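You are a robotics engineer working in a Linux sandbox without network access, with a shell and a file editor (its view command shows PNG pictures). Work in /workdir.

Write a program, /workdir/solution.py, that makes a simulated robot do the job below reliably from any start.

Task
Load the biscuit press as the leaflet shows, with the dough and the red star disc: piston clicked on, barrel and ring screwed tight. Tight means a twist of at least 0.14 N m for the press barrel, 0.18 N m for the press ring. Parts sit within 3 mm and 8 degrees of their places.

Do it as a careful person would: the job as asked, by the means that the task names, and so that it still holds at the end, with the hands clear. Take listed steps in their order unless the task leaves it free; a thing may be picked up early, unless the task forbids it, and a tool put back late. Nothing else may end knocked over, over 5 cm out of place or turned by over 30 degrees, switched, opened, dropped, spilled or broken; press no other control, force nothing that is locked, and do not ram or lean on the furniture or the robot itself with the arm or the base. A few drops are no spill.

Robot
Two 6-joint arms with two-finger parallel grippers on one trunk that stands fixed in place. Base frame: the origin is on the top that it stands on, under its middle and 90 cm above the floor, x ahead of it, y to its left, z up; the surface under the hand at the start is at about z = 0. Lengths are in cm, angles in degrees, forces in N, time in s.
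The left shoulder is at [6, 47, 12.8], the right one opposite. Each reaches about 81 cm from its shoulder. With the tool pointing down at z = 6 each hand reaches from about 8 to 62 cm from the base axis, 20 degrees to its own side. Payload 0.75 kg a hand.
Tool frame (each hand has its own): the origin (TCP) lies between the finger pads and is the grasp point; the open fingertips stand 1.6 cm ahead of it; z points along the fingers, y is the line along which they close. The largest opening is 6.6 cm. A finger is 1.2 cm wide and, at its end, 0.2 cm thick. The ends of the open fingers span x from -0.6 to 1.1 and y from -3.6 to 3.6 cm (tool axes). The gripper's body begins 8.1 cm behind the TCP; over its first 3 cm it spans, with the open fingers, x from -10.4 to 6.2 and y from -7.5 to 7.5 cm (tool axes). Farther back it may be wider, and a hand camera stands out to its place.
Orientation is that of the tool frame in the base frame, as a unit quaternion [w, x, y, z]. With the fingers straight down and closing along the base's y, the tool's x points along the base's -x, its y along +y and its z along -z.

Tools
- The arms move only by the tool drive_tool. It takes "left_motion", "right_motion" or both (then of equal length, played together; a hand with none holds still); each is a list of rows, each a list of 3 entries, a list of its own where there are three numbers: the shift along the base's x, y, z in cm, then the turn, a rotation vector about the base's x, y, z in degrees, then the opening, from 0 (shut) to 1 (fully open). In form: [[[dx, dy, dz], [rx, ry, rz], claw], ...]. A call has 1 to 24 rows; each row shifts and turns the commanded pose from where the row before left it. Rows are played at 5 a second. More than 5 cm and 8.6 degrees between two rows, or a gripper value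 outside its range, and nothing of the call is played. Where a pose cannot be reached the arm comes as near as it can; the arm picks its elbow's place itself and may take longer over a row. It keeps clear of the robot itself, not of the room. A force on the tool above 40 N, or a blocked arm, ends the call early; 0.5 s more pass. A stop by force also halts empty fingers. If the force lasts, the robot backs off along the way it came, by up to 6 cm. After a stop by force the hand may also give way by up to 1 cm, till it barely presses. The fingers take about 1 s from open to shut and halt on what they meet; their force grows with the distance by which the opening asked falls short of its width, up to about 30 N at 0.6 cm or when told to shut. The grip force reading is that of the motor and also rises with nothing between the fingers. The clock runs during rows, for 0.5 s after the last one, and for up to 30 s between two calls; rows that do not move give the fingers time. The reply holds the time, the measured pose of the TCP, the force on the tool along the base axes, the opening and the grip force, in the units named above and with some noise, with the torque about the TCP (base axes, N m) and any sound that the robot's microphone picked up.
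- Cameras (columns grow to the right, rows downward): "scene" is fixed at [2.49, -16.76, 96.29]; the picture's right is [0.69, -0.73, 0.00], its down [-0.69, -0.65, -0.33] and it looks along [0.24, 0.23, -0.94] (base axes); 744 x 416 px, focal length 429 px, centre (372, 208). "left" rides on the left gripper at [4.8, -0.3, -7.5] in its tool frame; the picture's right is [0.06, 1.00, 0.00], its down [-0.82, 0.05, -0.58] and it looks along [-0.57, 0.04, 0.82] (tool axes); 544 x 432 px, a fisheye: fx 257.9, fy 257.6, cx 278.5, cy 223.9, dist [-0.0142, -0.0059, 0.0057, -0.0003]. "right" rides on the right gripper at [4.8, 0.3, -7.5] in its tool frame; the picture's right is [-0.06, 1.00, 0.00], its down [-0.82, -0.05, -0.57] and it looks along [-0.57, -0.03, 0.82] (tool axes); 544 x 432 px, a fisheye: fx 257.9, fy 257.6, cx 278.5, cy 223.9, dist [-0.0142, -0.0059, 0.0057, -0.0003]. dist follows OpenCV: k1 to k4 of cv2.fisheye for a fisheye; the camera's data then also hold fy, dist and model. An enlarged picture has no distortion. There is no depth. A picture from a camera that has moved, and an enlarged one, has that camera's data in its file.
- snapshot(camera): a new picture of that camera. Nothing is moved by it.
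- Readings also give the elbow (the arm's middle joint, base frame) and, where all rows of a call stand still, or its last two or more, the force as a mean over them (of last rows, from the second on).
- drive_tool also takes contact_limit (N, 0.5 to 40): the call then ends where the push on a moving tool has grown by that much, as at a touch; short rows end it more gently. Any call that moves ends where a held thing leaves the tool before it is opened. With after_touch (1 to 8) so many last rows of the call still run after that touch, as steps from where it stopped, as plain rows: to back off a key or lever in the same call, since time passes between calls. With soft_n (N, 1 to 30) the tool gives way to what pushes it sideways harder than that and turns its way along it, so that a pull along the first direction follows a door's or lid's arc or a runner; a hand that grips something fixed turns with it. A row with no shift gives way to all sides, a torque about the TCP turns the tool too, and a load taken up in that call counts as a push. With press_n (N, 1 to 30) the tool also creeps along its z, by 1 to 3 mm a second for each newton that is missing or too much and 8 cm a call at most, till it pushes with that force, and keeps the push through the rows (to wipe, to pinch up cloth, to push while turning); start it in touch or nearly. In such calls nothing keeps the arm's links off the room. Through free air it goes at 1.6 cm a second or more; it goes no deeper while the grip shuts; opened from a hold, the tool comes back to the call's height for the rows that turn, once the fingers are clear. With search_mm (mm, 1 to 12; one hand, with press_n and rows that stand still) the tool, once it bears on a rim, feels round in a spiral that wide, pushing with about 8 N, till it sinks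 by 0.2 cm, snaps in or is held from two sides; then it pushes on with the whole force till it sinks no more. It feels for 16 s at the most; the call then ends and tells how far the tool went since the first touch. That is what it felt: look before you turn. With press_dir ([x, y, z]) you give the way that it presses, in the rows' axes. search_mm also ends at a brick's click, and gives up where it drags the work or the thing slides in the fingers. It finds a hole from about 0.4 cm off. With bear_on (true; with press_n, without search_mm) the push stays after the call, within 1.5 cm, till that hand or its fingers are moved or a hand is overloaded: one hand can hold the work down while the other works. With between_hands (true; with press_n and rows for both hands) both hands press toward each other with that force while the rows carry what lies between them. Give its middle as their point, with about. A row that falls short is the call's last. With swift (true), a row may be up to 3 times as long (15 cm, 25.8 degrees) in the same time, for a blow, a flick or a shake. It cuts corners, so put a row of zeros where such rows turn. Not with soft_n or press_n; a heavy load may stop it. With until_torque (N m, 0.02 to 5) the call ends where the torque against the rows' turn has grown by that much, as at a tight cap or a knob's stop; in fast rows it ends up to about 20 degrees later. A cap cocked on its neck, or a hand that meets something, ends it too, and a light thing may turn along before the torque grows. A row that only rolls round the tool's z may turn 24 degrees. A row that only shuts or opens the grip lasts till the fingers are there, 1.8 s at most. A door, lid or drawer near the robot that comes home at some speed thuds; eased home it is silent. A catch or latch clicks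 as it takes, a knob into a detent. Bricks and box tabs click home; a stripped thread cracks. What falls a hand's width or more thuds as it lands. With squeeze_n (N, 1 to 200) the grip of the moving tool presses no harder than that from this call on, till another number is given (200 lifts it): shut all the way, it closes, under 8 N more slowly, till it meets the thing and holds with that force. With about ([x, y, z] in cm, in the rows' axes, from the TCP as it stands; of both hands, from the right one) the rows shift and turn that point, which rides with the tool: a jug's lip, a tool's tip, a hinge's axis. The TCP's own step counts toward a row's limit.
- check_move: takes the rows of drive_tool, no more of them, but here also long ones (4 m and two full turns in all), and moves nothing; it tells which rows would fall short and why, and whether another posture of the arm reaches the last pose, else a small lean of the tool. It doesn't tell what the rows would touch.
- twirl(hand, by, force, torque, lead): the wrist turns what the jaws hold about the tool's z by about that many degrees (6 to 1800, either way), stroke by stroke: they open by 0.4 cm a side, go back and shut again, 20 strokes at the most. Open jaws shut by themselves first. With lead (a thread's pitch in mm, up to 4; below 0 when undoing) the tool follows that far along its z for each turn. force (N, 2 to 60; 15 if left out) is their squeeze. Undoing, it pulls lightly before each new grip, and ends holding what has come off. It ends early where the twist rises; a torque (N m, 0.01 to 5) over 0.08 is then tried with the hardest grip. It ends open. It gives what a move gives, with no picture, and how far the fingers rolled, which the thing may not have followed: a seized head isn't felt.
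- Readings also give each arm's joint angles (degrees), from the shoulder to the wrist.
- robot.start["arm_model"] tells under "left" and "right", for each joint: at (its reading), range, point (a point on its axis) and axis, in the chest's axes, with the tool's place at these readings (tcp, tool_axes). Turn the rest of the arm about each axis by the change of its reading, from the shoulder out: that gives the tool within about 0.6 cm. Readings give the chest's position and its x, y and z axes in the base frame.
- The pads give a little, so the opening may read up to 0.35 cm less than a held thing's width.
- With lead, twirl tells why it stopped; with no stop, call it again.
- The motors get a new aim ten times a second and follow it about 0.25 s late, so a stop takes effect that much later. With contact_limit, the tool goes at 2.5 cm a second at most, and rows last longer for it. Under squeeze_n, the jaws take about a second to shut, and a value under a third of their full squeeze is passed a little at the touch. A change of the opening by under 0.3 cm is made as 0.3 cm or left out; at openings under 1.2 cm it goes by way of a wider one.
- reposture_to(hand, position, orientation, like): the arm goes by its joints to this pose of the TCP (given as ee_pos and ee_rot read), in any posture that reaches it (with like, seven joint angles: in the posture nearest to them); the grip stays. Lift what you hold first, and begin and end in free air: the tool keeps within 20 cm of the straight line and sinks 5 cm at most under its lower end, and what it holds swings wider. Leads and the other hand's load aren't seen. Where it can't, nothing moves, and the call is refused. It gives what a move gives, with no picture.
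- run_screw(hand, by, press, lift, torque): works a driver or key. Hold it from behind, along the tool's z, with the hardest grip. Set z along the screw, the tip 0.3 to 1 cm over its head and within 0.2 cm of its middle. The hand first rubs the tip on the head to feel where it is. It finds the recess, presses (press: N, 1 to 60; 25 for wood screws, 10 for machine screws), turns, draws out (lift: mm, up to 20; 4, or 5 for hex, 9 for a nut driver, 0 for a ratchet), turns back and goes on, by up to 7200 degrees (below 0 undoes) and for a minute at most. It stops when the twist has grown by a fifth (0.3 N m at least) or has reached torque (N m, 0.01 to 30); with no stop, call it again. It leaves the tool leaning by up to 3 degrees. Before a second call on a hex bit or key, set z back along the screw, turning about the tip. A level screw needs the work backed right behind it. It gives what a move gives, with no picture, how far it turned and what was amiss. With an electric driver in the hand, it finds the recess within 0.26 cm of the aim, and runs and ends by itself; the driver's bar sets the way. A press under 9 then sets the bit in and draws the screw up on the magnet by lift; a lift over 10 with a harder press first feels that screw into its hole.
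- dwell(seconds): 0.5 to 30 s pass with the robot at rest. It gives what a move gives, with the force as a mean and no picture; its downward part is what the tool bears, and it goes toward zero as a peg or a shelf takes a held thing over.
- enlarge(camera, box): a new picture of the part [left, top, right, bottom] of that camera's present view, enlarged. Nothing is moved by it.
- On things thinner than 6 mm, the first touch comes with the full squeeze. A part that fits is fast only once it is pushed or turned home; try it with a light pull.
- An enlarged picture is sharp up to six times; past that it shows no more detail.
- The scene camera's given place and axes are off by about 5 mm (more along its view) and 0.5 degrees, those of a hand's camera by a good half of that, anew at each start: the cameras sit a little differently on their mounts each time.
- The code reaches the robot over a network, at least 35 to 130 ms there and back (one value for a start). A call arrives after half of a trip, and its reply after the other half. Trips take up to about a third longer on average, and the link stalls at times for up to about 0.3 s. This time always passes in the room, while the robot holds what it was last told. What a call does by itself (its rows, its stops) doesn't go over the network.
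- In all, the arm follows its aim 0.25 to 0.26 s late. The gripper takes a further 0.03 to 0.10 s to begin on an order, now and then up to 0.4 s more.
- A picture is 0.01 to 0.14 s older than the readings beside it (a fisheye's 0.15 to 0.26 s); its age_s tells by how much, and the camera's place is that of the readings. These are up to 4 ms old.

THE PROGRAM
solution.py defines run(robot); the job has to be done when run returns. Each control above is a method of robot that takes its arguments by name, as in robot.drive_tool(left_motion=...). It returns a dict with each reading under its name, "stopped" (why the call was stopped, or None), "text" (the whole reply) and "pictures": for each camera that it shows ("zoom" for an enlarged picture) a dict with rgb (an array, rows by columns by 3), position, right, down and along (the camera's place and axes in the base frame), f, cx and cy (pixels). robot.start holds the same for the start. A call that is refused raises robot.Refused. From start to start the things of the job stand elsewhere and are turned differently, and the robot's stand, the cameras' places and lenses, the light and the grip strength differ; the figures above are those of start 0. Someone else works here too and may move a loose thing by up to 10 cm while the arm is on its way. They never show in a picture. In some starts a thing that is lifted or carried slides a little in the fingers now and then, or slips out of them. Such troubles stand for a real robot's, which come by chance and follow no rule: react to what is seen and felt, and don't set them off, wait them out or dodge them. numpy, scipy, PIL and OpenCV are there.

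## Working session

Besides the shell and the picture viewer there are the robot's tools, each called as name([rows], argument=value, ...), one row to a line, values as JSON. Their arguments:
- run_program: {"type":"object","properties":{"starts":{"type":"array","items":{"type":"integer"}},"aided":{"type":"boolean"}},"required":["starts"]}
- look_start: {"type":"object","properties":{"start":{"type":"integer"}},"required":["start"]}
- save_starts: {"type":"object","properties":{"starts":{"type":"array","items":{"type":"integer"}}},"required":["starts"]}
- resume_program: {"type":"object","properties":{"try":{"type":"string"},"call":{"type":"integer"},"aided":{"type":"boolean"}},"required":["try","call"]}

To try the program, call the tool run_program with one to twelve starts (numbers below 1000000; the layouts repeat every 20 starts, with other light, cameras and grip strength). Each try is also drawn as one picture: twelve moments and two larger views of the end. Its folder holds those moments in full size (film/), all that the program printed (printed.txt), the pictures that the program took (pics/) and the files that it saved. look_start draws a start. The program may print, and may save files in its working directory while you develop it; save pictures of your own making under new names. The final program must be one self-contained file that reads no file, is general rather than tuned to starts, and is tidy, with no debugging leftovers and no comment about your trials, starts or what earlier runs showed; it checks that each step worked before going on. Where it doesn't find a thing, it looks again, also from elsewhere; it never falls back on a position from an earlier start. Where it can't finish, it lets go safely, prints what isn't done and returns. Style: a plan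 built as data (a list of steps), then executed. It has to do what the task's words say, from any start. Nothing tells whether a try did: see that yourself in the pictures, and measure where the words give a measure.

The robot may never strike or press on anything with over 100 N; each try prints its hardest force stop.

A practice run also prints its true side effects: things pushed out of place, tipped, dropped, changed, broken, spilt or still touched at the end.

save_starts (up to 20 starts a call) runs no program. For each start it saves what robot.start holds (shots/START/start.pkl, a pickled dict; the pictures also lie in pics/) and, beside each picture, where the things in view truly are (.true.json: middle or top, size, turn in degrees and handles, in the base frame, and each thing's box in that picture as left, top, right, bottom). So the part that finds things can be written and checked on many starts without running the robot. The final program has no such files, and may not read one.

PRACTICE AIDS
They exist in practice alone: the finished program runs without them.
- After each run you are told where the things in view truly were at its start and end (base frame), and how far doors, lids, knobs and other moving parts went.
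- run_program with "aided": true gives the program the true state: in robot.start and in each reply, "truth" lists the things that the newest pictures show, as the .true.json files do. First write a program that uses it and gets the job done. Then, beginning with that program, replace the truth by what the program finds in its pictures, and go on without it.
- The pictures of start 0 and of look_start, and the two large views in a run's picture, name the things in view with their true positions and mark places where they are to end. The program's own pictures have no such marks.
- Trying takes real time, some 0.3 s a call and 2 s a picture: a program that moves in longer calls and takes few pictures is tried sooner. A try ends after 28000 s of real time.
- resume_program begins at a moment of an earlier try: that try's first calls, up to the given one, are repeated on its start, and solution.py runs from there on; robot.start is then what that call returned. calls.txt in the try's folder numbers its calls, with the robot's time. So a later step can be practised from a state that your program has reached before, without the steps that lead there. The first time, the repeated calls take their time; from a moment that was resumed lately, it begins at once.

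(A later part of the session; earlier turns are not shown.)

View /workdir/pics/scenes0.png

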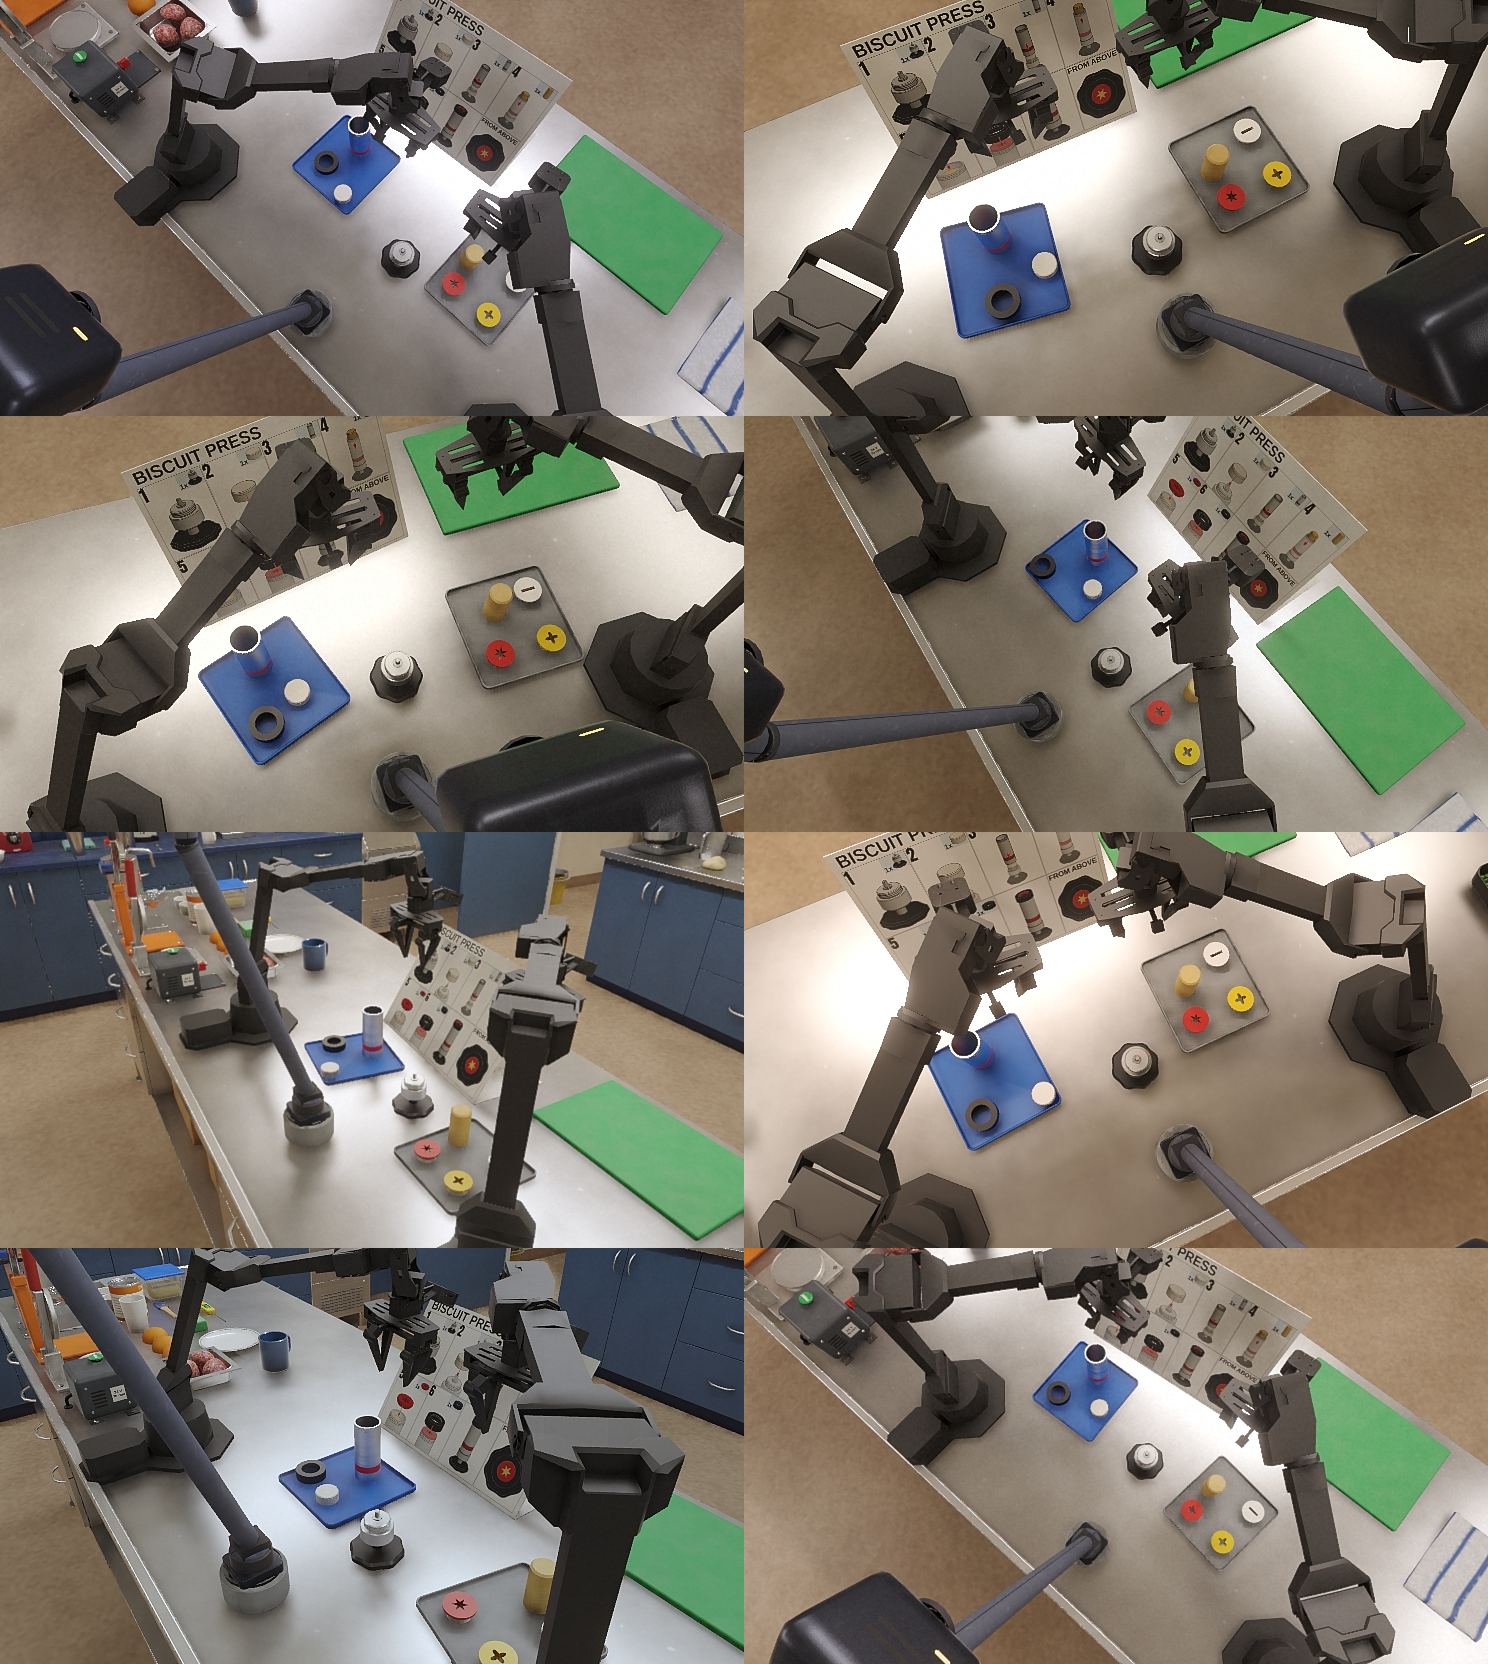

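View /workdir/pics/scenes1.png

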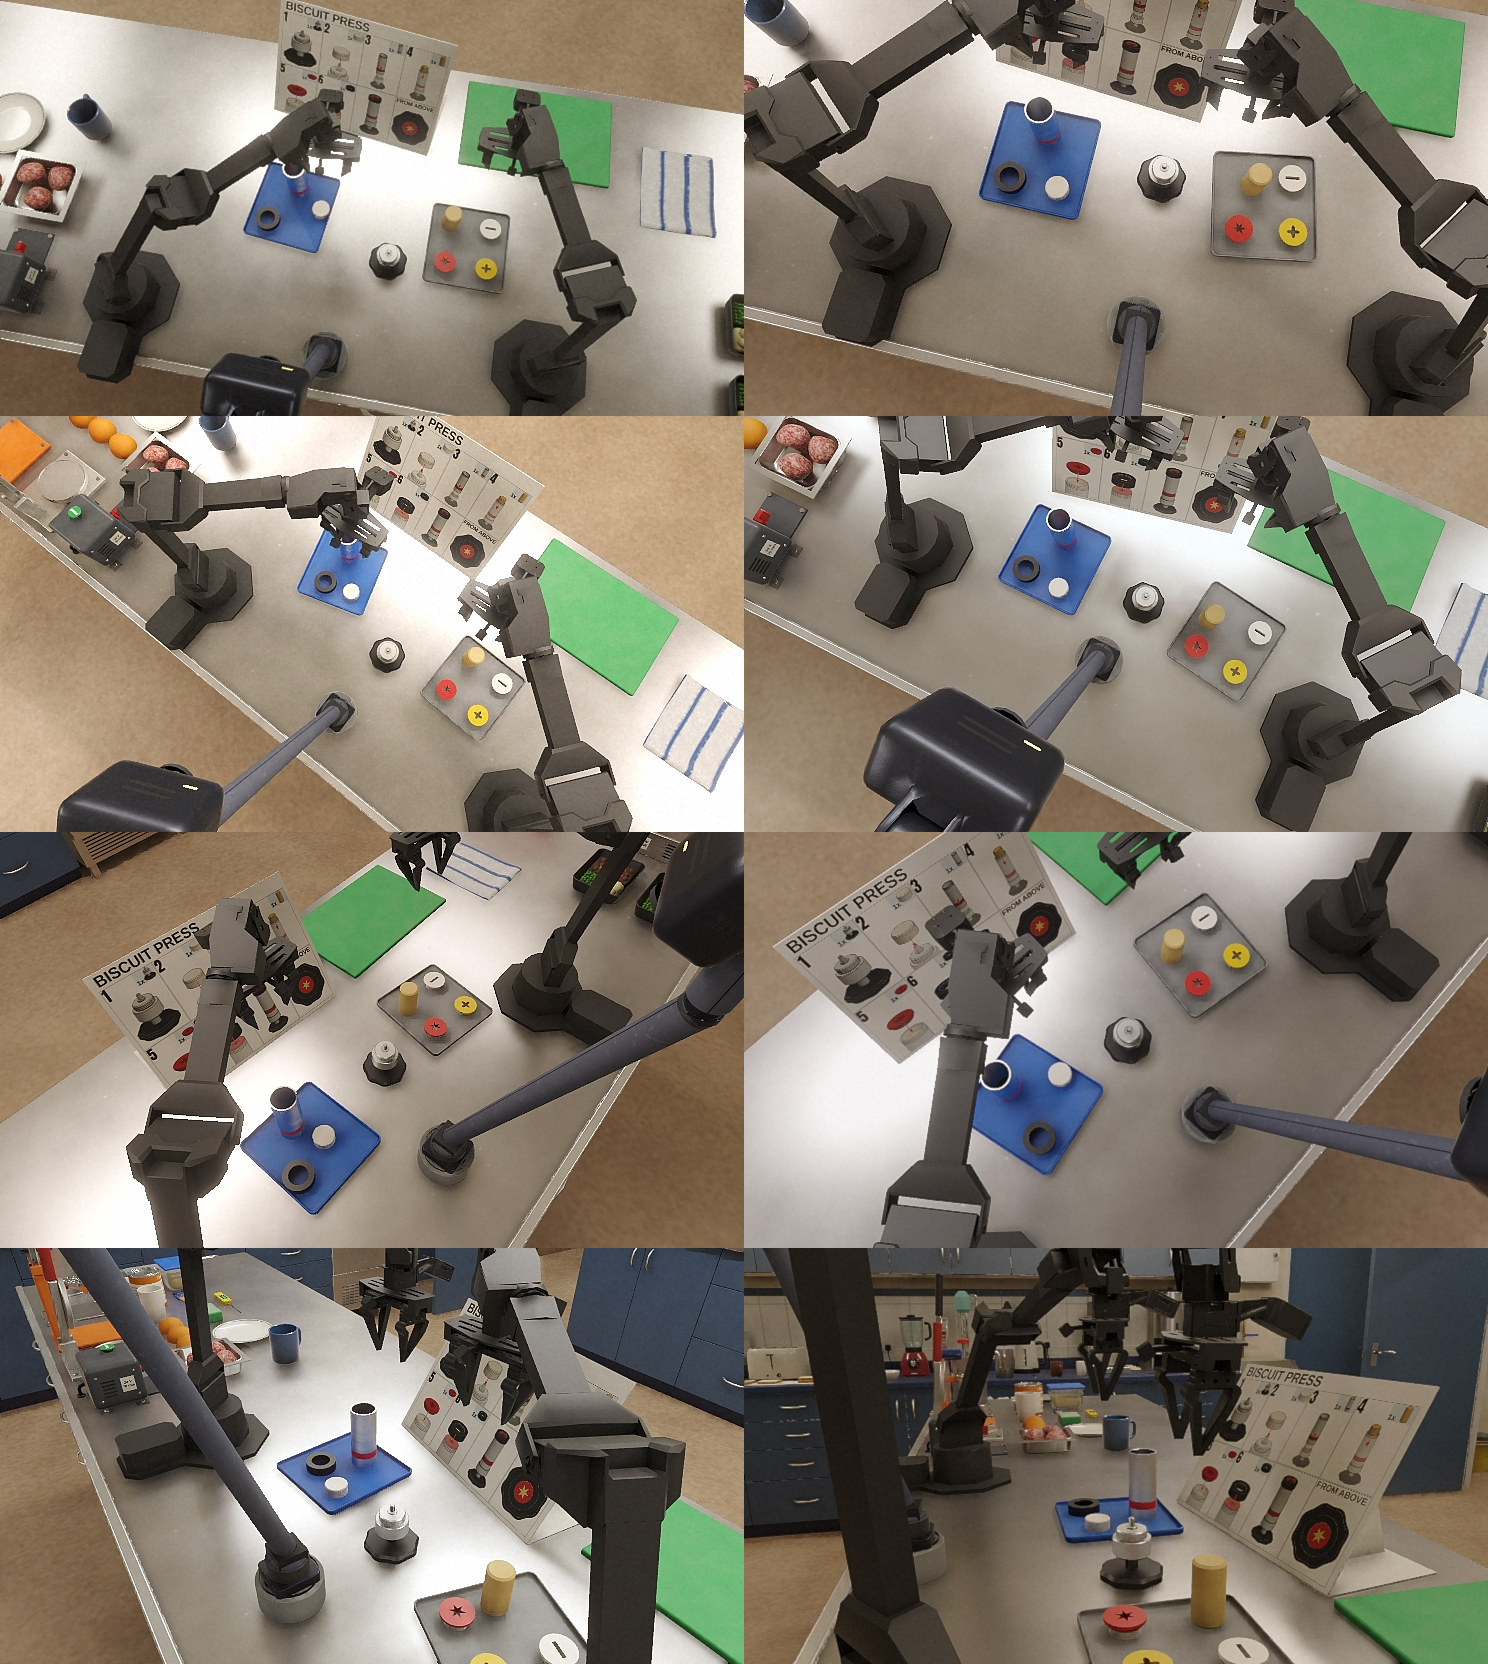

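View /workdir/pics/scenes2.png

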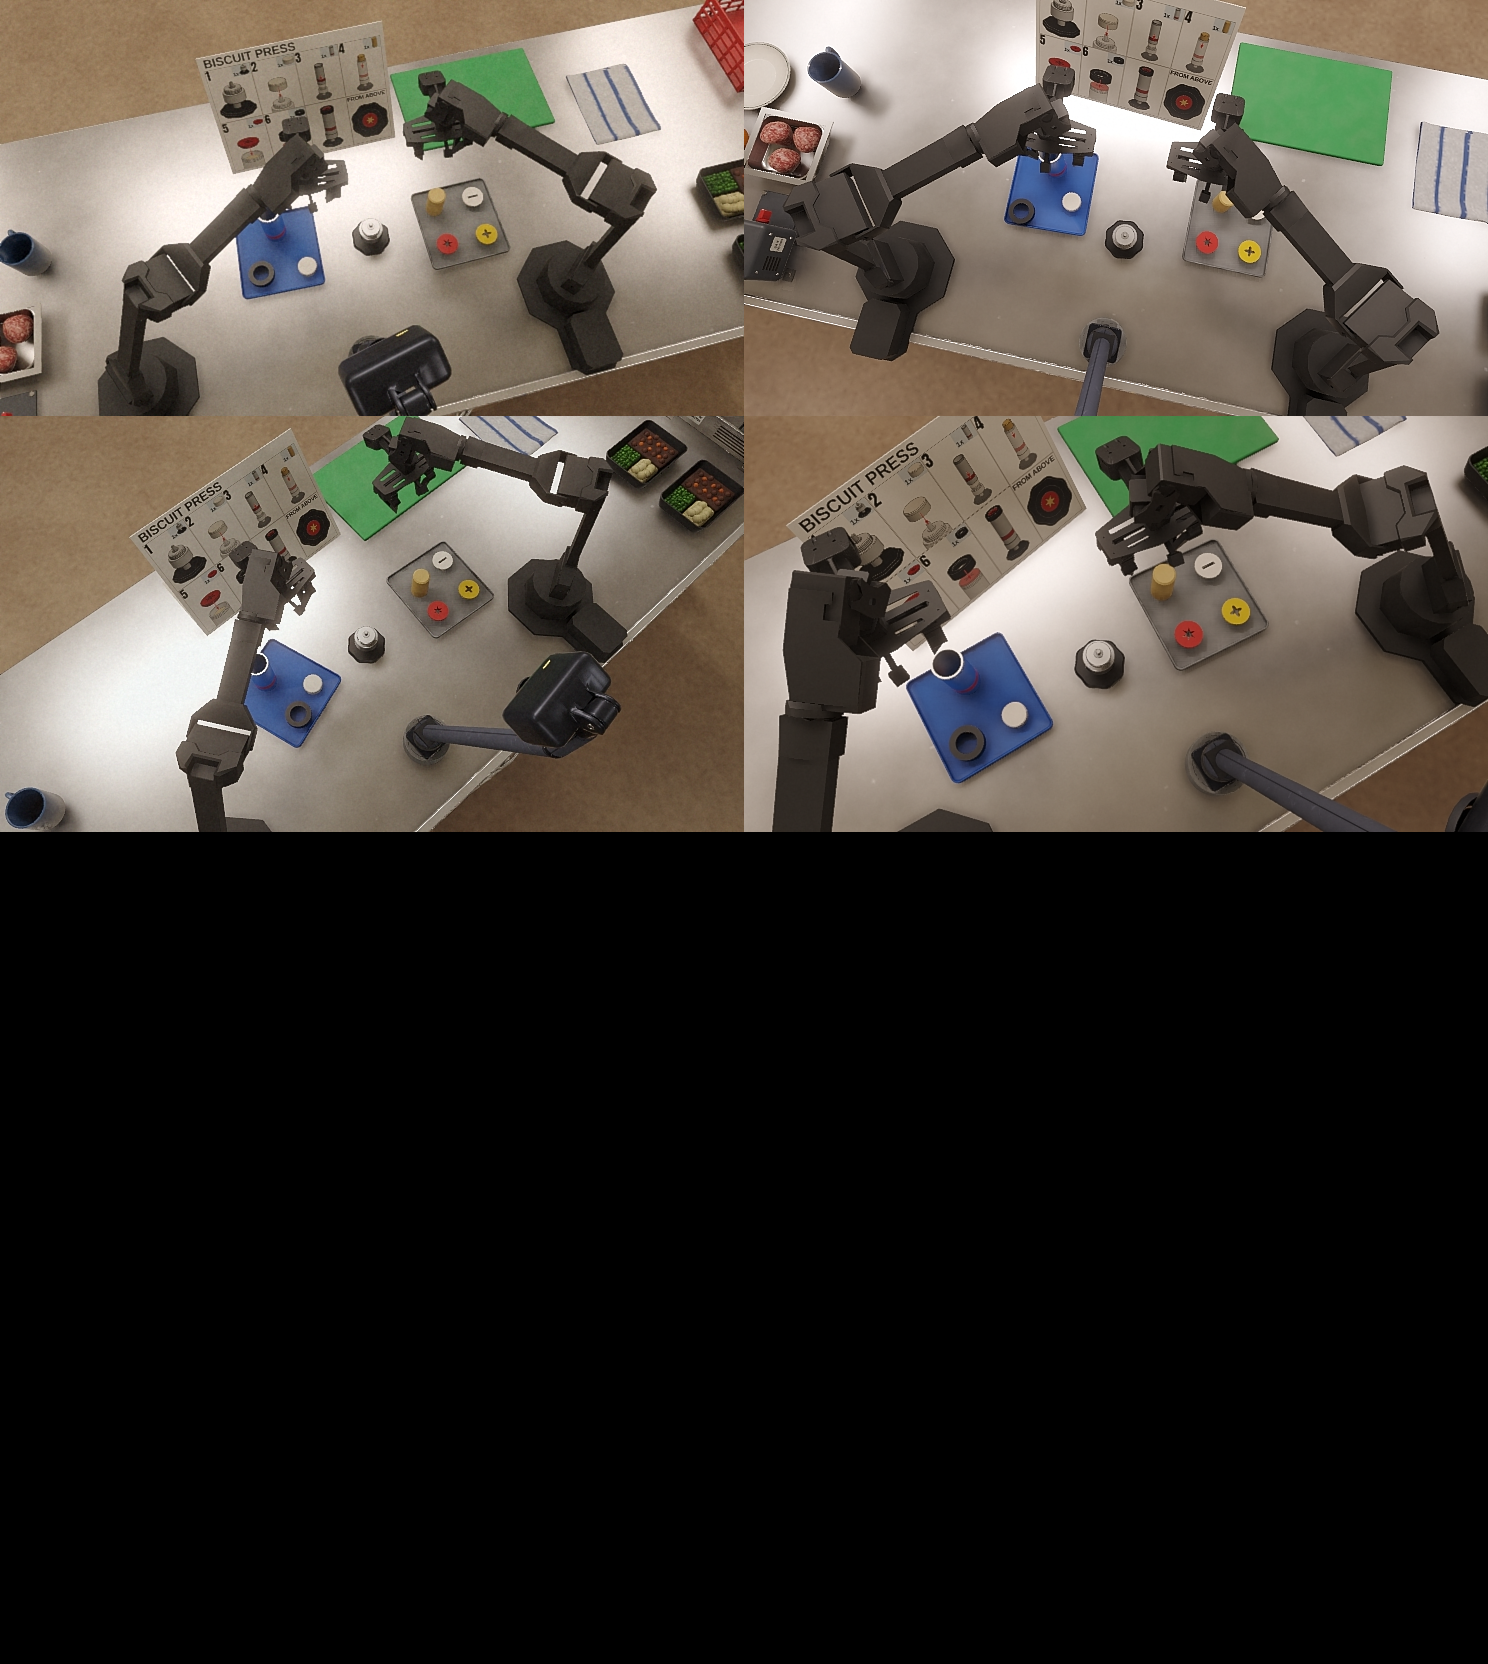

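```bash
cd /workdir; python3 - <<'E'
import json,pickle
import numpy as np
rows={}
for s in range(20):
    th={}
    for c in ['scene','left','right']:
        d=json.load(open(f'shots/{s}/pics/000_{c}.true.json'))
        for t in d['things']: th.setdefault(t['name'],t)
    p=pickle.load(open(f'shots/{s}/start.pkl','rb'))
    g=lambda n: th[n]['centre'][:2] if n in th else None
    print(s,'head',g('biscuit press head'),'pis',g('press piston'),'bar',g('press barrel'),'ring',g('press ring'),'dough',g('dough roll'),'star',g('star disc'),'leaf',g('biscuit press leaflet'),'cam',p['pictures']['scene']['position'])
    for n in th: rows.setdefault(n,set()).add(tuple(th[n]['size']))
print(rows)
E
cat > solution.py <<'E'
import numpy as np
from PIL import Image
def run(robot):
    r=robot.drive_tool(left_motion=[[[-1,4,2],[0,0,0],1]]*6,right_motion=[[[-1,-3,2],[0,0,0],1]]*6)
    print(r['text'])
    print(r.keys(), r['pictures'].keys())
    r=robot.snapshot(camera='scene')
    print(r['text'])
    for i,b in enumerate([[490,130,695,360],[490,130,600,240],[590,140,700,250],[430,200,560,320],[490,240,620,360],[340,240,440,350],[300,160,440,290],[330,290,520,416]]):
        r=robot.enlarge(camera='scene',box=b)
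        print(r['text'])
        p=r['pictures']['zoom']
        print({k:(v if k!='rgb' else v.shape) for k,v in p.items()})
E
```

```text
0 head [22.4, -5.9] pis [24.5, 14.5] bar [36.1, 19.9] ring [27.5, 23.1] dough [32.5, -17.3] star [26.0, -18.2] leaf [59.2, 11.5] cam [  2.49 -16.76  96.29]
1 head [13.9, -2.2] pis [20.2, 16.2] bar [28.1, 21.6] ring [17.7, 25.0] dough [22.3, -18.2] star [16.0, -18.2] leaf [50.1, 8.5] cam [-9.03 18.03 95.37]
2 head [18.0, -5.0] pis [20.2, 11.9] bar [27.3, 17.2] ring [16.4, 18.1] dough [24.3, -25.7] star [16.0, -23.2] leaf [50.3, 5.8] cam [-12.06   8.43  93.9 ]
3 head [18.4, 0.6] pis [25.0, 18.0] bar [30.8, 24.8] ring [18.6, 29.4] dough [29.5, -13.9] star [21.0, -13.2] leaf [60.3, 11.2] cam [  6.4  -18.74  94.66]
4 head [22.7, -3.4] pis [12.6, 16.3] bar [25.6, 19.2] ring [18.8, 26.4] dough [23.9, -17.6] star [16.0, -18.2] leaf [45.1, 11.0] cam [-35.4  -84.77  74.41]
5 head [18.0, 0.9] pis [20.4, 18.4] bar [31.8, 26.2] ring [21.5, 30.0] dough [27.9, -14.6] star [21.0, -13.2] leaf [57.3, 11.7] cam [ 4.27 12.97 98.98]
6 head [19.7, -4.3] pis [20.6, 12.3] bar [31.0, 14.0] ring [22.0, 20.3] dough [31.4, -27.6] star [21.1, -22.1] leaf [53.7, 8.6] cam [-22.51 -59.87  64.35]
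7 head [23.2, 2.7] pis [25.9, 19.5] bar [32.5, 25.7] ring [22.3, 29.7] dough [27.9, -13.0] star [21.1, -12.9] leaf [51.9, 14.5] cam [ 3.05 -6.45 94.95]
8 head [24.2, -9.9] pis [33.9, 8.2] bar [38.8, 14.8] ring [29.3, 20.3] dough [36.0, -23.2] star [26.0, -23.2] leaf [65.9, 4.2] cam [-14.63 -12.47 132.03]
9 head [27.3, 1.3] pis [21.0, 19.5] bar [31.0, 24.0] ring [21.0, 28.5] dough [29.7, -15.2] star [20.8, -14.2] leaf [51.3, 16.3] cam [-2.69  2.35 98.55]
10 head [19.0, -1.2] pis [26.6, 16.3] bar [35.0, 23.3] ring [24.6, 23.4] dough [30.8, -18.6] star [20.8, -18.1] leaf [58.8, 13.2] cam [  4.61  -8.13 101.65]
11 head [15.6, -3.0] pis [10.3, 15.1] bar [21.0, 19.0] ring [11.0, 23.5] dough [18.4, -17.1] star [11.8, -17.2] leaf [43.6, 8.6] cam [-4.41 -6.32 97.28]
12 head [21.1, -8.2] pis [19.7, 11.7] bar [26.0, 14.0] ring [17.8, 20.2] dough [27.0, -23.4] star [18.6, -22.5] leaf [53.8, 3.7] cam [-11.75  34.54  85.53]
13 head [20.1, -0.6] pis [24.5, 12.9] bar [29.7, 21.0] ring [19.0, 23.5] dough [25.9, -19.1] star [17.9, -17.6] leaf [54.7, 10.1] cam [ 3.97 20.87 99.36]
14 head [18.5, 0.5] pis [18.0, 17.4] bar [27.5, 22.8] ring [19.3, 25.5] dough [23.3, -18.3] star [17.1, -17.1] leaf [48.8, 7.7] cam [-19.95 -51.23  63.27]
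15 head [30.5, -8.6] pis [29.3, 10.4] bar [38.2, 14.1] ring [28.3, 18.8] dough [36.0, -23.2] star [26.0, -23.2] leaf [59.5, 1.3] cam [ 12.2  -80.04  34.67]
16 head [28.0, -6.8] pis [24.2, 9.1] bar [34.8, 14.7] ring [25.0, 19.6] dough [31.6, -23.4] star [21.6, -23.5] leaf [62.6, 1.6] cam [-19.91   4.88 126.57]
17 head [22.7, 0.1] pis [28.6, 13.7] bar [36.0, 19.3] ring [24.0, 24.4] dough [35.5, -20.1] star [25.8, -18.2] leaf [63.5, 7.7] cam [  9.16  -0.47 100.69]
18 head [25.6, -4.8] pis [26.2, 10.7] bar [34.1, 18.2] ring [22.8, 17.5] dough [28.2, -24.0] star [20.7, -23.1] leaf [62.2, 1.4] cam [-12.56  25.7  126.6 ]
19 head [24.6, 8.3] pis [23.6, 25.3] bar [33.5, 30.1] ring [23.3, 34.3] dough [31.2, -8.3] star [21.2, -7.8] leaf [57.4, 18.1] cam [ 0.11 17.68 98.12]
{'biscuit press head': {(9.1, 9.2, 8.7)}, 'dough roll': {(4.0, 4.0, 7.8)}, 'star disc': {(5.0, 5.0, 1.0)}, 'press piston': {(4.2, 4.2, 1.8)}, 'press barrel': {(5.0, 5.0, 12.0)}, 'press ring': {(5.8, 5.8, 1.8)}, 'flower disc': {(5.0, 5.0, 1.0)}, 'press disc tray': {(19.0, 20.0, 1.4)}, 'press parts tray': {(19.0, 20.0, 1.2)}, 'bar disc': {(5.0, 5.0, 1.0)}, 'biscuit press leaflet': {(42.0, 19.3, 26.5)}, 'chopping board': {(38.0, 25.0, 1.3)}}
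```

run_program(starts=[15])

```text
start 15: the program ran to its end; ended at 3 s after 10 calls; force stops 0; side effects: none; picture: runs/002_start15/film.png
truly, at the start (base frame, cm): biscuit press head middle [30.5, -8.6, 4.4], turned 70.0 degrees; dough roll middle [36.0, -23.2, 4.3], turned -90.0 degrees; star disc middle [26.0, -23.2, 1.9], turned -90.0 degrees; press piston middle [29.3, 10.4, 1.3], turned -109.0 degrees; press barrel middle [38.2, 14.1, 6.4], turned -91.0 degrees; press ring middle [28.3, 18.8, 1.3], turned -91.0 degrees; bar disc middle [36.0, -32.8, 1.9], turned -90.0 degrees; press disc tray middle [31.0, -28.0, 0.7], turned -90.0 degrees; flower disc middle [26.0, -32.8, 1.9], turned -90.0 degrees; press parts tray middle [33.2, 14.2, 0.6], turned -91.0 degrees; biscuit press leaflet middle [59.5, 1.3, 13.3], turned -81.0 degrees; chopping board middle [65.0, -42.0, 0.7], turned 90.0 degrees
truly, at the end (base frame, cm): biscuit press head middle [30.5, -8.6, 4.4], turned 70.0 degrees; dough roll middle [36.0, -23.2, 4.3], turned -90.0 degrees; star disc middle [26.0, -23.2, 1.9], turned -90.0 degrees; press piston middle [29.3, 10.4, 1.3], turned -109.0 degrees; press barrel middle [38.2, 14.1, 6.4], turned -91.0 degrees; press ring middle [28.3, 18.8, 1.3], turned -91.0 degrees; flower disc middle [26.0, -32.8, 1.9], turned -90.0 degrees; bar disc middle [36.0, -32.8, 1.9], turned -90.0 degrees; press disc tray middle [31.0, -28.0, 0.7], turned -90.0 degrees; press parts tray middle [33.2, 14.2, 0.6], turned -91.0 degrees
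s z of", 'chest position', 'chest axes', 'pictures']) dict_keys([])
taken
1.81 times; it has an f, cx and cy of its own
{'position': array([ 12.2 , -80.04,  34.67]), 'right': array([ 0.9758, -0.2188,  0.    ]), 'down': array([-0.0515, -0.2297, -0.9719]), 'along': array([ 0.2126,  0.9484, -0.2354]), 'f': 1033.6, 'cx': 71.2, 'cy': 141.1, 'age_s': 0.1, 'rgb': (416, 744, 3)}
3.78 times; it has an f, cx and cy of its own
{'position': array([ 12.2 , -80.04,  34.67]), 'right': array([ 0.9758, -0.2188,  0.    ]), 'down': array([-0.0515, -0.2297, -0.9719]), 'along': array([ 0.2126,  0.9484, -0.2354]), 'f': 2161.2, 'cx': -282.3, 'cy': 295.0, 'age_s': 0.114, 'rgb': (416, 744, 3)}
3.78 times; it has an f, cx and cy of its own
{'position': array([ 12.2 , -80.04,  34.67]), 'right': array([ 0.9758, -0.2188,  0.    ]), 'down': array([-0.0515, -0.2297, -0.9719]), 'along': array([ 0.2126,  0.9484, -0.2354]), 'f': 2161.2, 'cx': -660.4, 'cy': 257.2, 'age_s': 0.071, 'rgb': (416, 744, 3)}
3.47 times; it has an f, cx and cy of its own
{'position': array([ 12.2 , -80.04,  34.67]), 'right': array([ 0.9758, -0.2188,  0.    ]), 'down': array([-0.0515, -0.2297, -0.9719]), 'along': array([ 0.2126,  0.9484, -0.2354]), 'f': 1981.1, 'cx': -54.4, 'cy': 27.7, 'age_s': 0.084, 'rgb': (416, 744, 3)}
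3.47 times; it has an f, cx and cy of its own
{'position': array([ 12.2 , -80.04,  34.67]), 'right': array([ 0.9758, -0.2188,  0.    ]), 'down': array([-0.0515, -0.2297, -0.9719]), 'along': array([ 0.2126,  0.9484, -0.2354]), 'f': 1981.1, 'cx': -262.4, 'cy': -110.9, 'age_s': 0.098, 'rgb': (416, 744, 3)}
3.78 times; it has an f, cx and cy of its own
{'position': array([ 12.2 , -80.04,  34.67]), 'right': array([ 0.9758, -0.2188,  0.    ]), 'down': array([-0.0515, -0.2297, -0.9719]), 'along': array([ 0.2126,  0.9484, -0.2354]), 'f': 2161.2, 'cx': 303.9, 'cy': -121.0, 'age_s': 0.121, 'rgb': (416, 744, 3)}
3.20 times; it has an f, cx and cy of its own
{'position': array([ 12.2 , -80.04,  34.67]), 'right': array([ 0.9758, -0.2188,  0.    ]), 'down': array([-0.0515, -0.2297, -0.9719]), 'along': array([ 0.2126,  0.9484, -0.2354]), 'f': 1828.7, 'cx': 378.4, 'cy': 153.6, 'age_s': 0.058, 'rgb': (416, 744, 3)}
3.30 times; it has an f, cx and cy of its own
{'position': array([ 12.2 , -80.04,  34.67]), 'right': array([ 0.9758, -0.2188,  0.    ]), 'down': array([-0.0515, -0.2297, -0.9719]), 'along': array([ 0.2126,  0.9484, -0.2354]), 'f': 1886.8, 'cx': 197.0, 'cy': -270.7, 'age_s': 0.072, 'rgb': (416, 744, 3)}
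```

```bash
cd /workdir; ls -R runs/002_start15; head -c 2500 runs/002_start15/printed.txt; cat runs/002_start15/calls.txt
```

```text
runs/002_start15:
calls.txt
film
film.png
pics
printed.txt
solution.py

runs/002_start15/film:
00_0s.png
01_0s.png
02_0s.png
03_2s.png
04_2s.png
05_2s.png
06_2s.png
07_2s.png
08_2s.png
09_3s.png
10_3s.png
11_3s.png

runs/002_start15/pics:
000_left.json
000_left.png
000_right.json
000_right.png
000_scene.json
000_scene.png
002_scene.json
002_scene.png
003_zoom.json
003_zoom.png
004_zoom.json
004_zoom.png
005_zoom.json
005_zoom.png
006_zoom.json
006_zoom.png
007_zoom.json
007_zoom.png
008_zoom.json
008_zoom.png
009_zoom.json
009_zoom.png
010_zoom.json
010_zoom.png
time: 1.8
left_ee_pos: [22.84, 26.4, 38.12]
left_ee_rot: [-0.001, 0.003, 1.0, 0.001]
left_ft_force: [4.4, -6.2, 7.2]
left_torque: [-0.27, -0.17, -0.01]
left_grip_width: 6.6
left_grip_force: 0.1
left_joint angles: [50.7, -10.2, 0.0, 70.9, 0.0, 119.5, 50.4]
left_elbow: [6.31, 46.61, 43.41]
right_ee_pos: [27.35, -43.41, 35.23]
right_ee_rot: [-0.011, 0.0, 1.0, 0.001]
right_ft_force: [1.7, -0.6, -6.0]
right_torque: [-0.04, -0.22, -0.1]
right_grip_width: 6.6
right_grip_force: 0.0
right_joint angles: [9.3, -21.2, 0.0, 87.0, 0.4, 115.5, 9.4]
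right_elbow: [0.81, -47.89, 42.92]
left joints allow a turn about the tool's z of: [220.0, -120.0]
right joints allow a turn about the tool's z of: [160.0, -180.0]
chest position: [-0.01, 0.01, 12.78]
chest axes: [[1.0, 0.0, 0.0], [0.0, 1.0, 0.0], [0.0, 0.0, 1.0]]
dict_keys(['stopped', 'text', 'time', 'left_ee_pos', 'left_ee_rot', 'left_ft_force', 'left_torque', 'left_grip_width', 'left_grip_force', 'left_joint angles', 'left_elbow', 'right_ee_pos', 'right_ee_rot', 'right_ft_force', 'right_torque', 'right_grip_width', 'right_grip_force', 'right_joint angles', 'right_elbow', "left joints allow a turn about the tool's z of", "right joints allow a turn about the tool's z of", 'chest position', 'chest axes', 'pictures']) dict_keys([])
taken
1.81 times; it has an f, cx and cy of its own
{'position': array([ 12.2 , -80.04,  34.67]), 'right': array([ 0.9758, -0.2188,  0.    ]), 'down': array([-0.0515, -0.2297, -0.9719]), 'along': array([ 0.2126,  0.9484, -0.2354]), 'f': 1033.6, 'cx': 71.2, 'cy': 141.1, 'age_s': 0.1, 'rgb': (416, 744, 3)}
3.78 times; it has an f, cx and cy of its own
{'position': array([ 12.2 , -80.04,  34.67]), 'right': array([ 0.9758, -0.2188,  0.    ]), 'down': array([-0.0515, -0.2297, -0.9719]), 'along': array([ 0.2126,  0.9484, -0.2354]), 'f': 2161.2, 'cx': -282.3, 'cy': 295.0, 'age_s': 0.114, 'rgb': (416, 744, 3)}
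3.78 times; it has an f, cx and cy of its own
{'position': array([ 12.2 , -80.04,  34.67]), 'right': array([ 0.9758, -0.2188,  0.    ]), 'down': array([-0.0515, -0.2297, -0.9719]), 'along': array([ 0.2126,  0.9484, -0.2354]), 'f': 2161.2, 'cx': -660.4, 'cy': 257.2, 'age_s': 0.071, 'rgb': (416, 744, 3)}
3.47 times; it has an f, cx and cy of its own
{'position': array([ 12.2 , -80.04,  34.67]), 'right': array([ 0.9758, -0.2188,  0.    ]), 'down': array([-0.0515, -0.2297, -0.9719]), 'along': array([ 0.2126,  0.9484, -0.2354]), 'f': 1981.1, 'cx': -54.4, 'cy': 27.7, 'age_s': 0.084, 'rgb': (416, 744, 3)}
3.41 1.8 s drive_tool
2 1.8 s snapshot
3 1.9 s enlarge
4 2.0 s enlarge
5 2.1 s enlarge
6 2.2 s enlarge
7 2.2 s enlarge
8 2.3 s enlarge
9 2.4 s enlarge
10 2.5 s enlarge
```

```bash
cd /workdir; cat > mont.py <<'E'
import sys
from PIL import Image, ImageDraw
def mont(files,out,cols=2,scale=1.0):
    ims=[Image.open(f).convert('RGB') for f in files]
    ims=[i.resize((int(i.width*scale),int(i.height*scale)),Image.LANCZOS) if scale!=1 else i for i in ims]
    w=max(i.width for i in ims);h=max(i.height for i in ims)
    W=Image.new('RGB',(w*min(cols,len(ims)),h*((len(ims)+cols-1)//cols)))
    d=ImageDraw.Draw(W)
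    for k,i in enumerate(ims):
        W.paste(i,((k%cols)*w,(k//cols)*h)); d.text(((k%cols)*w+3,(k//cols)*h+3),files[k][-28:],fill=(0,255,0))
    W.save(out)
if __name__=='__main__':
    mont(sys.argv[4:],sys.argv[1],int(sys.argv[2]),float(sys.argv[3]))
E
python3 mont.py pics/m.png 2 1 runs/002_start15/pics/*zoom.png
```

```text
(no output)
```

View /workdir/pics/m.png

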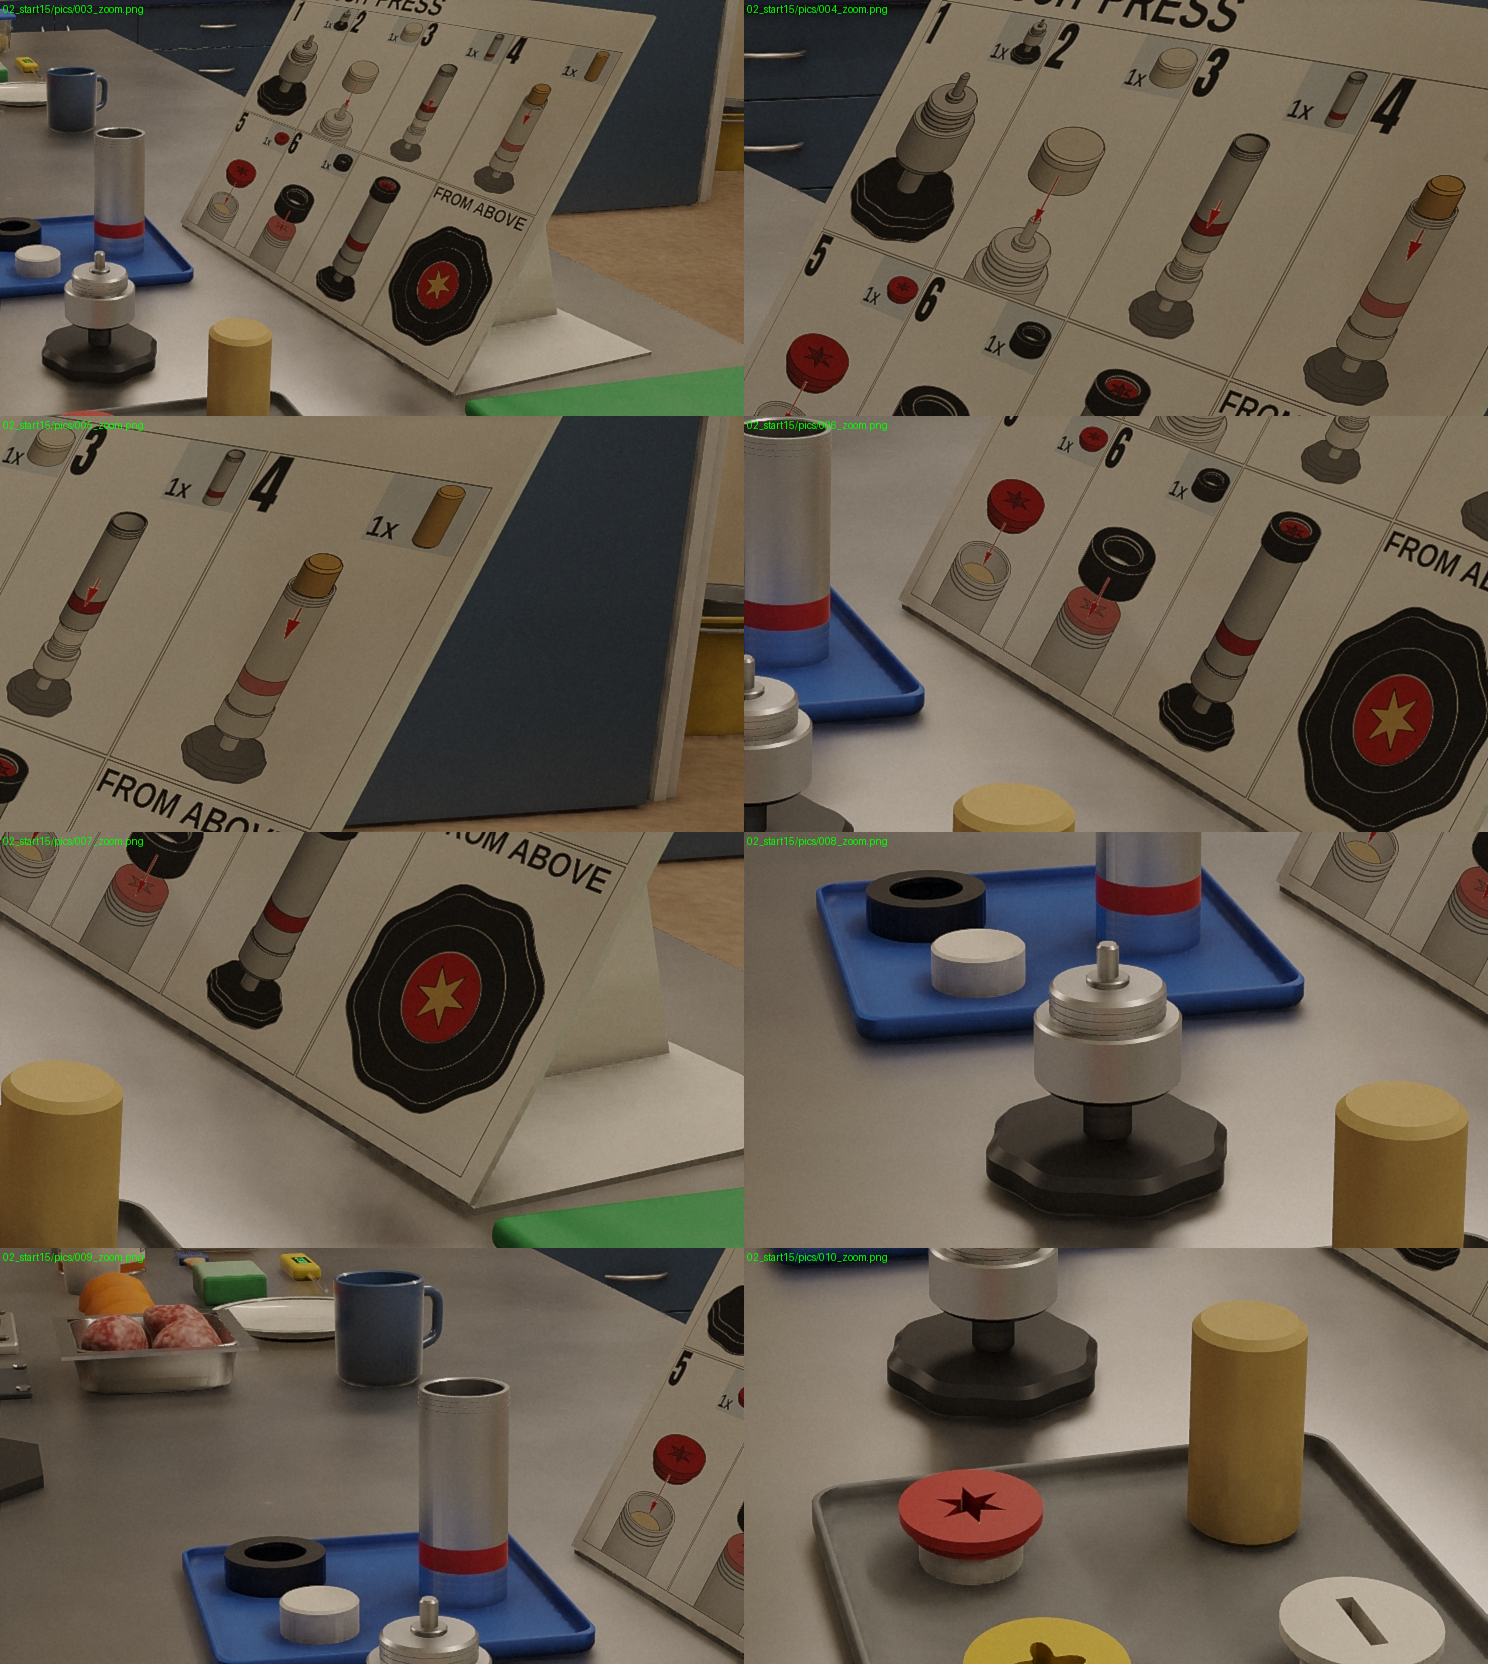

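look_start(start=15)

```text
time: 0.0
left_ee_pos: [28.7, 2.76, 25.69]
left_ee_rot: [-0.003, 0.003, 1.0, 0.007]
left_ft_force: [0.8, -1.5, 1.7]
left_torque: [0.09, 0.0, 0.01]
left_grip_width: 6.6
left_grip_force: 0.1
left_joint angles: [62.8, 36.8, 0.0, 28.7, 0.0, 115.4, 62.5]
left_elbow: [16.4, 26.8, 33.31]
right_ee_pos: [33.09, -25.44, 23.45]
right_ee_rot: [-0.005, -0.002, 1.0, -0.003]
right_ft_force: [-0.2, -0.3, -0.2]
right_torque: [-0.09, 0.02, -0.01]
right_grip_width: 6.6
right_grip_force: 0.1
right_joint angles: [38.5, -2.0, 0.0, 91.2, 0.1, 91.6, 38.2]
right_elbow: [9.79, -43.98, 42.99]
chest position: [-0.01, 0.01, 12.78]
chest axes: [[1.0, 0.0, 0.0], [0.0, 1.0, 0.0], [0.0, 0.0, 1.0]]
pictures: runs/003_start15/pics/000_scene.png, runs/003_start15/pics/000_right.png, runs/003_start15/pics/000_left.png
```

```bash
cd /workdir; cat > solution.py <<'E'
import numpy as np, pickle
def run(robot):
    r=robot.drive_tool(left_motion=[[[-1,4,2],[0,0,0],1]]*6,right_motion=[[[-1,-3,2],[0,0,0],1]]*6)
    print(r['text'])
    c=robot.start['pictures']['scene']
    T={t['name']:t for t in robot.start['truth']} if isinstance(robot.start['truth'],list) else robot.start['truth']
    print(robot.start['truth'])
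    for n,dz in [('biscuit press head',2),('biscuit press head',-2),('press piston',0),('press ring',0),('press barrel',4),('press barrel',-4),('dough roll',2.5),('dough roll',-2.5),('star disc',0)]:
        p=np.array(T[n]['centre'])+[0,0,dz]-c['position']
        u=c['cx']+c['f']*p@c['right']/(p@c['along']);v=c['cy']+c['f']*p@c['down']/(p@c['along'])
        r=robot.enlarge(camera='scene',box=[u-62,v-34.67,u+62,v+34.67])
        print(r['text'])
    r=robot.snapshot(camera='left')
    for b in ([0,0,272,216],[136,108,408,324],[227,180,318,252],[0,0,544,432],[100,0,200,200]):
        r=robot.enlarge(camera='left',box=b)
        p=r['pictures']['zoom']
        print(r['text'],{k:(v if k!='rgb' else v.shape) for k,v in p.items()})
    print(r.keys())
E
```

```text
(no output)
```

run_program(starts=[15], aided=true)

```text
start 15: the program ran to its end; ended at 3 s after 16 calls; force stops 0; side effects: none; picture: runs/004_start15/film.png
truly, at the start (base frame, cm): biscuit press head middle [30.5, -8.6, 4.4], turned 70.0 degrees; dough roll middle [36.0, -23.2, 4.3], turned -90.0 degrees; star disc middle [26.0, -23.2, 1.9], turned -90.0 degrees; press piston middle [29.3, 10.4, 1.3], turned -109.0 degrees; press barrel middle [38.2, 14.1, 6.4], turned -91.0 degrees; press ring middle [28.3, 18.8, 1.3], turned -91.0 degrees; bar disc middle [36.0, -32.8, 1.9], turned -90.0 degrees; press disc tray middle [31.0, -28.0, 0.7], turned -90.0 degrees; flower disc middle [26.0, -32.8, 1.9], turned -90.0 degrees; press parts tray middle [33.2, 14.2, 0.6], turned -91.0 degrees; biscuit press leaflet middle [59.5, 1.3, 13.3], turned -81.0 degrees; chopping board middle [65.0, -42.0, 0.7], turned 90.0 degrees
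truly, at the end (base frame, cm): biscuit press head middle [30.5, -8.6, 4.4], turned 70.0 degrees; dough roll middle [36.0, -23.2, 4.3], turned -90.0 degrees; star disc middle [26.0, -23.2, 1.9], turned -90.0 degrees; press piston middle [29.3, 10.4, 1.3], turned -109.0 degrees; press barrel middle [38.2, 14.1, 6.4], turned -91.0 degrees; press ring middle [28.3, 18.8, 1.3], turned -91.0 degrees; flower disc middle [26.0, -32.8, 1.9], turned -90.0 degrees; bar disc middle [36.0, -32.8, 1.9], turned -90.0 degrees; press disc tray middle [31.0, -28.0, 0.7], turned -90.0 degrees; press parts tray middle [33.2, 14.2, 0.6], turned -91.0 degrees
32.8, 1.9], 'size': [5.0, 5.0, 1.0], 'yaw': -90.0, 'tilt': 0, 'foot_top_z': [1.4, 2.4]}, {'name': 'press parts tray', 'centre': [33.2, 14.2, 0.6], 'size': [19.0, 20.0, 1.2], 'yaw': -91.0, 'tilt': 0, 'foot_top_z': [0.0, 1.2]}, {'name': 'biscuit press leaflet', 'centre': [59.5, 1.3, 13.3], 'size': [42.0, 19.3, 26.5], 'yaw': -81.0, 'tilt': 0, 'foot_top_z': [0.0, 26.5]}, {'name': 'chopping board', 'centre': [65.0, -42.0, 0.7], 'size': [38.0, 25.0, 1.3], 'yaw': 90.0, 'tilt': 0, 'foot_top_z': [0.0, 1.3]}]
5.99 times; it has an f, cx and cy of its own
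6.00 times; it has an f, cx and cy of its own
6.00 times; it has an f, cx and cy of its own
6.00 times; it has an f, cx and cy of its own
6.00 times; it has an f, cx and cy of its own
6.00 times; it has an f, cx and cy of its own
6.00 times; it has an f, cx and cy of its own
6.00 times; it has an f, cx and cy of its own
5.99 times; it has an f, cx and cy of its own
1.00 times; it has an f, cx and cy of its own {'position': array([18.12, 26.32, 45.62]), 'right': array([-0.0543,  0.9985,  0.0059]), 'down': array([0.8192, 0.0412, 0.572 ]), 'along': array([ 0.5709,  0.0359, -0.8202]), 'f': 256.7, 'cx': 550.2, 'cy': 550.2, 'age_s': 0.196, 'rgb': (544, 544, 3)}
1.65 times; it has an f, cx and cy of its own {'position': array([18.12, 26.32, 45.62]), 'right': array([-0.0543,  0.9985,  0.0059]), 'down': array([0.8192, 0.0411, 0.572 ]), 'along': array([ 0.5709,  0.036 , -0.8202]), 'f': 425.5, 'cx': 288.1, 'cy': 290.2, 'age_s': 0.199, 'rgb': (544, 544, 3)}
5.85 times; it has an f, cx and cy of its own {'position': array([18.12, 26.32, 45.62]), 'right': array([-0.0543,  0.9985,  0.006 ]), 'down': array([0.8192, 0.0411, 0.572 ]), 'along': array([ 0.5709,  0.036 , -0.8202]), 'f': 1509.1, 'cx': 308.8, 'cy': 319.6, 'age_s': 0.18, 'rgb': (544, 544, 3)}
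0.49 times; it has an f, cx and cy of its own {'position': array([18.12, 26.32, 45.62]), 'right': array([-0.0543,  0.9985,  0.006 ]), 'down': array([0.8192, 0.0411, 0.572 ]), 'along': array([ 0.5709,  0.036 , -0.8202]), 'f': 126.8, 'cx': 271.8, 'cy': 271.8, 'age_s': 0.203, 'rgb': (544, 544, 3)}
1.03 times; it has an f, cx and cy of its own {'position': array([18.12, 26.32, 45.62]), 'right': array([-0.0543,  0.9985,  0.006 ]), 'down': array([0.8193, 0.0411, 0.572 ]), 'along': array([ 0.5709,  0.036 , -0.8202]), 'f': 265.6, 'cx': 569.3, 'cy': 569.3, 'age_s': 0.183, 'rgb': (544, 544, 3)}
dict_keys(['stopped', 'text', '1.03 times; it has an f, cx and cy of its own', 'truth', 'pictures'])
```

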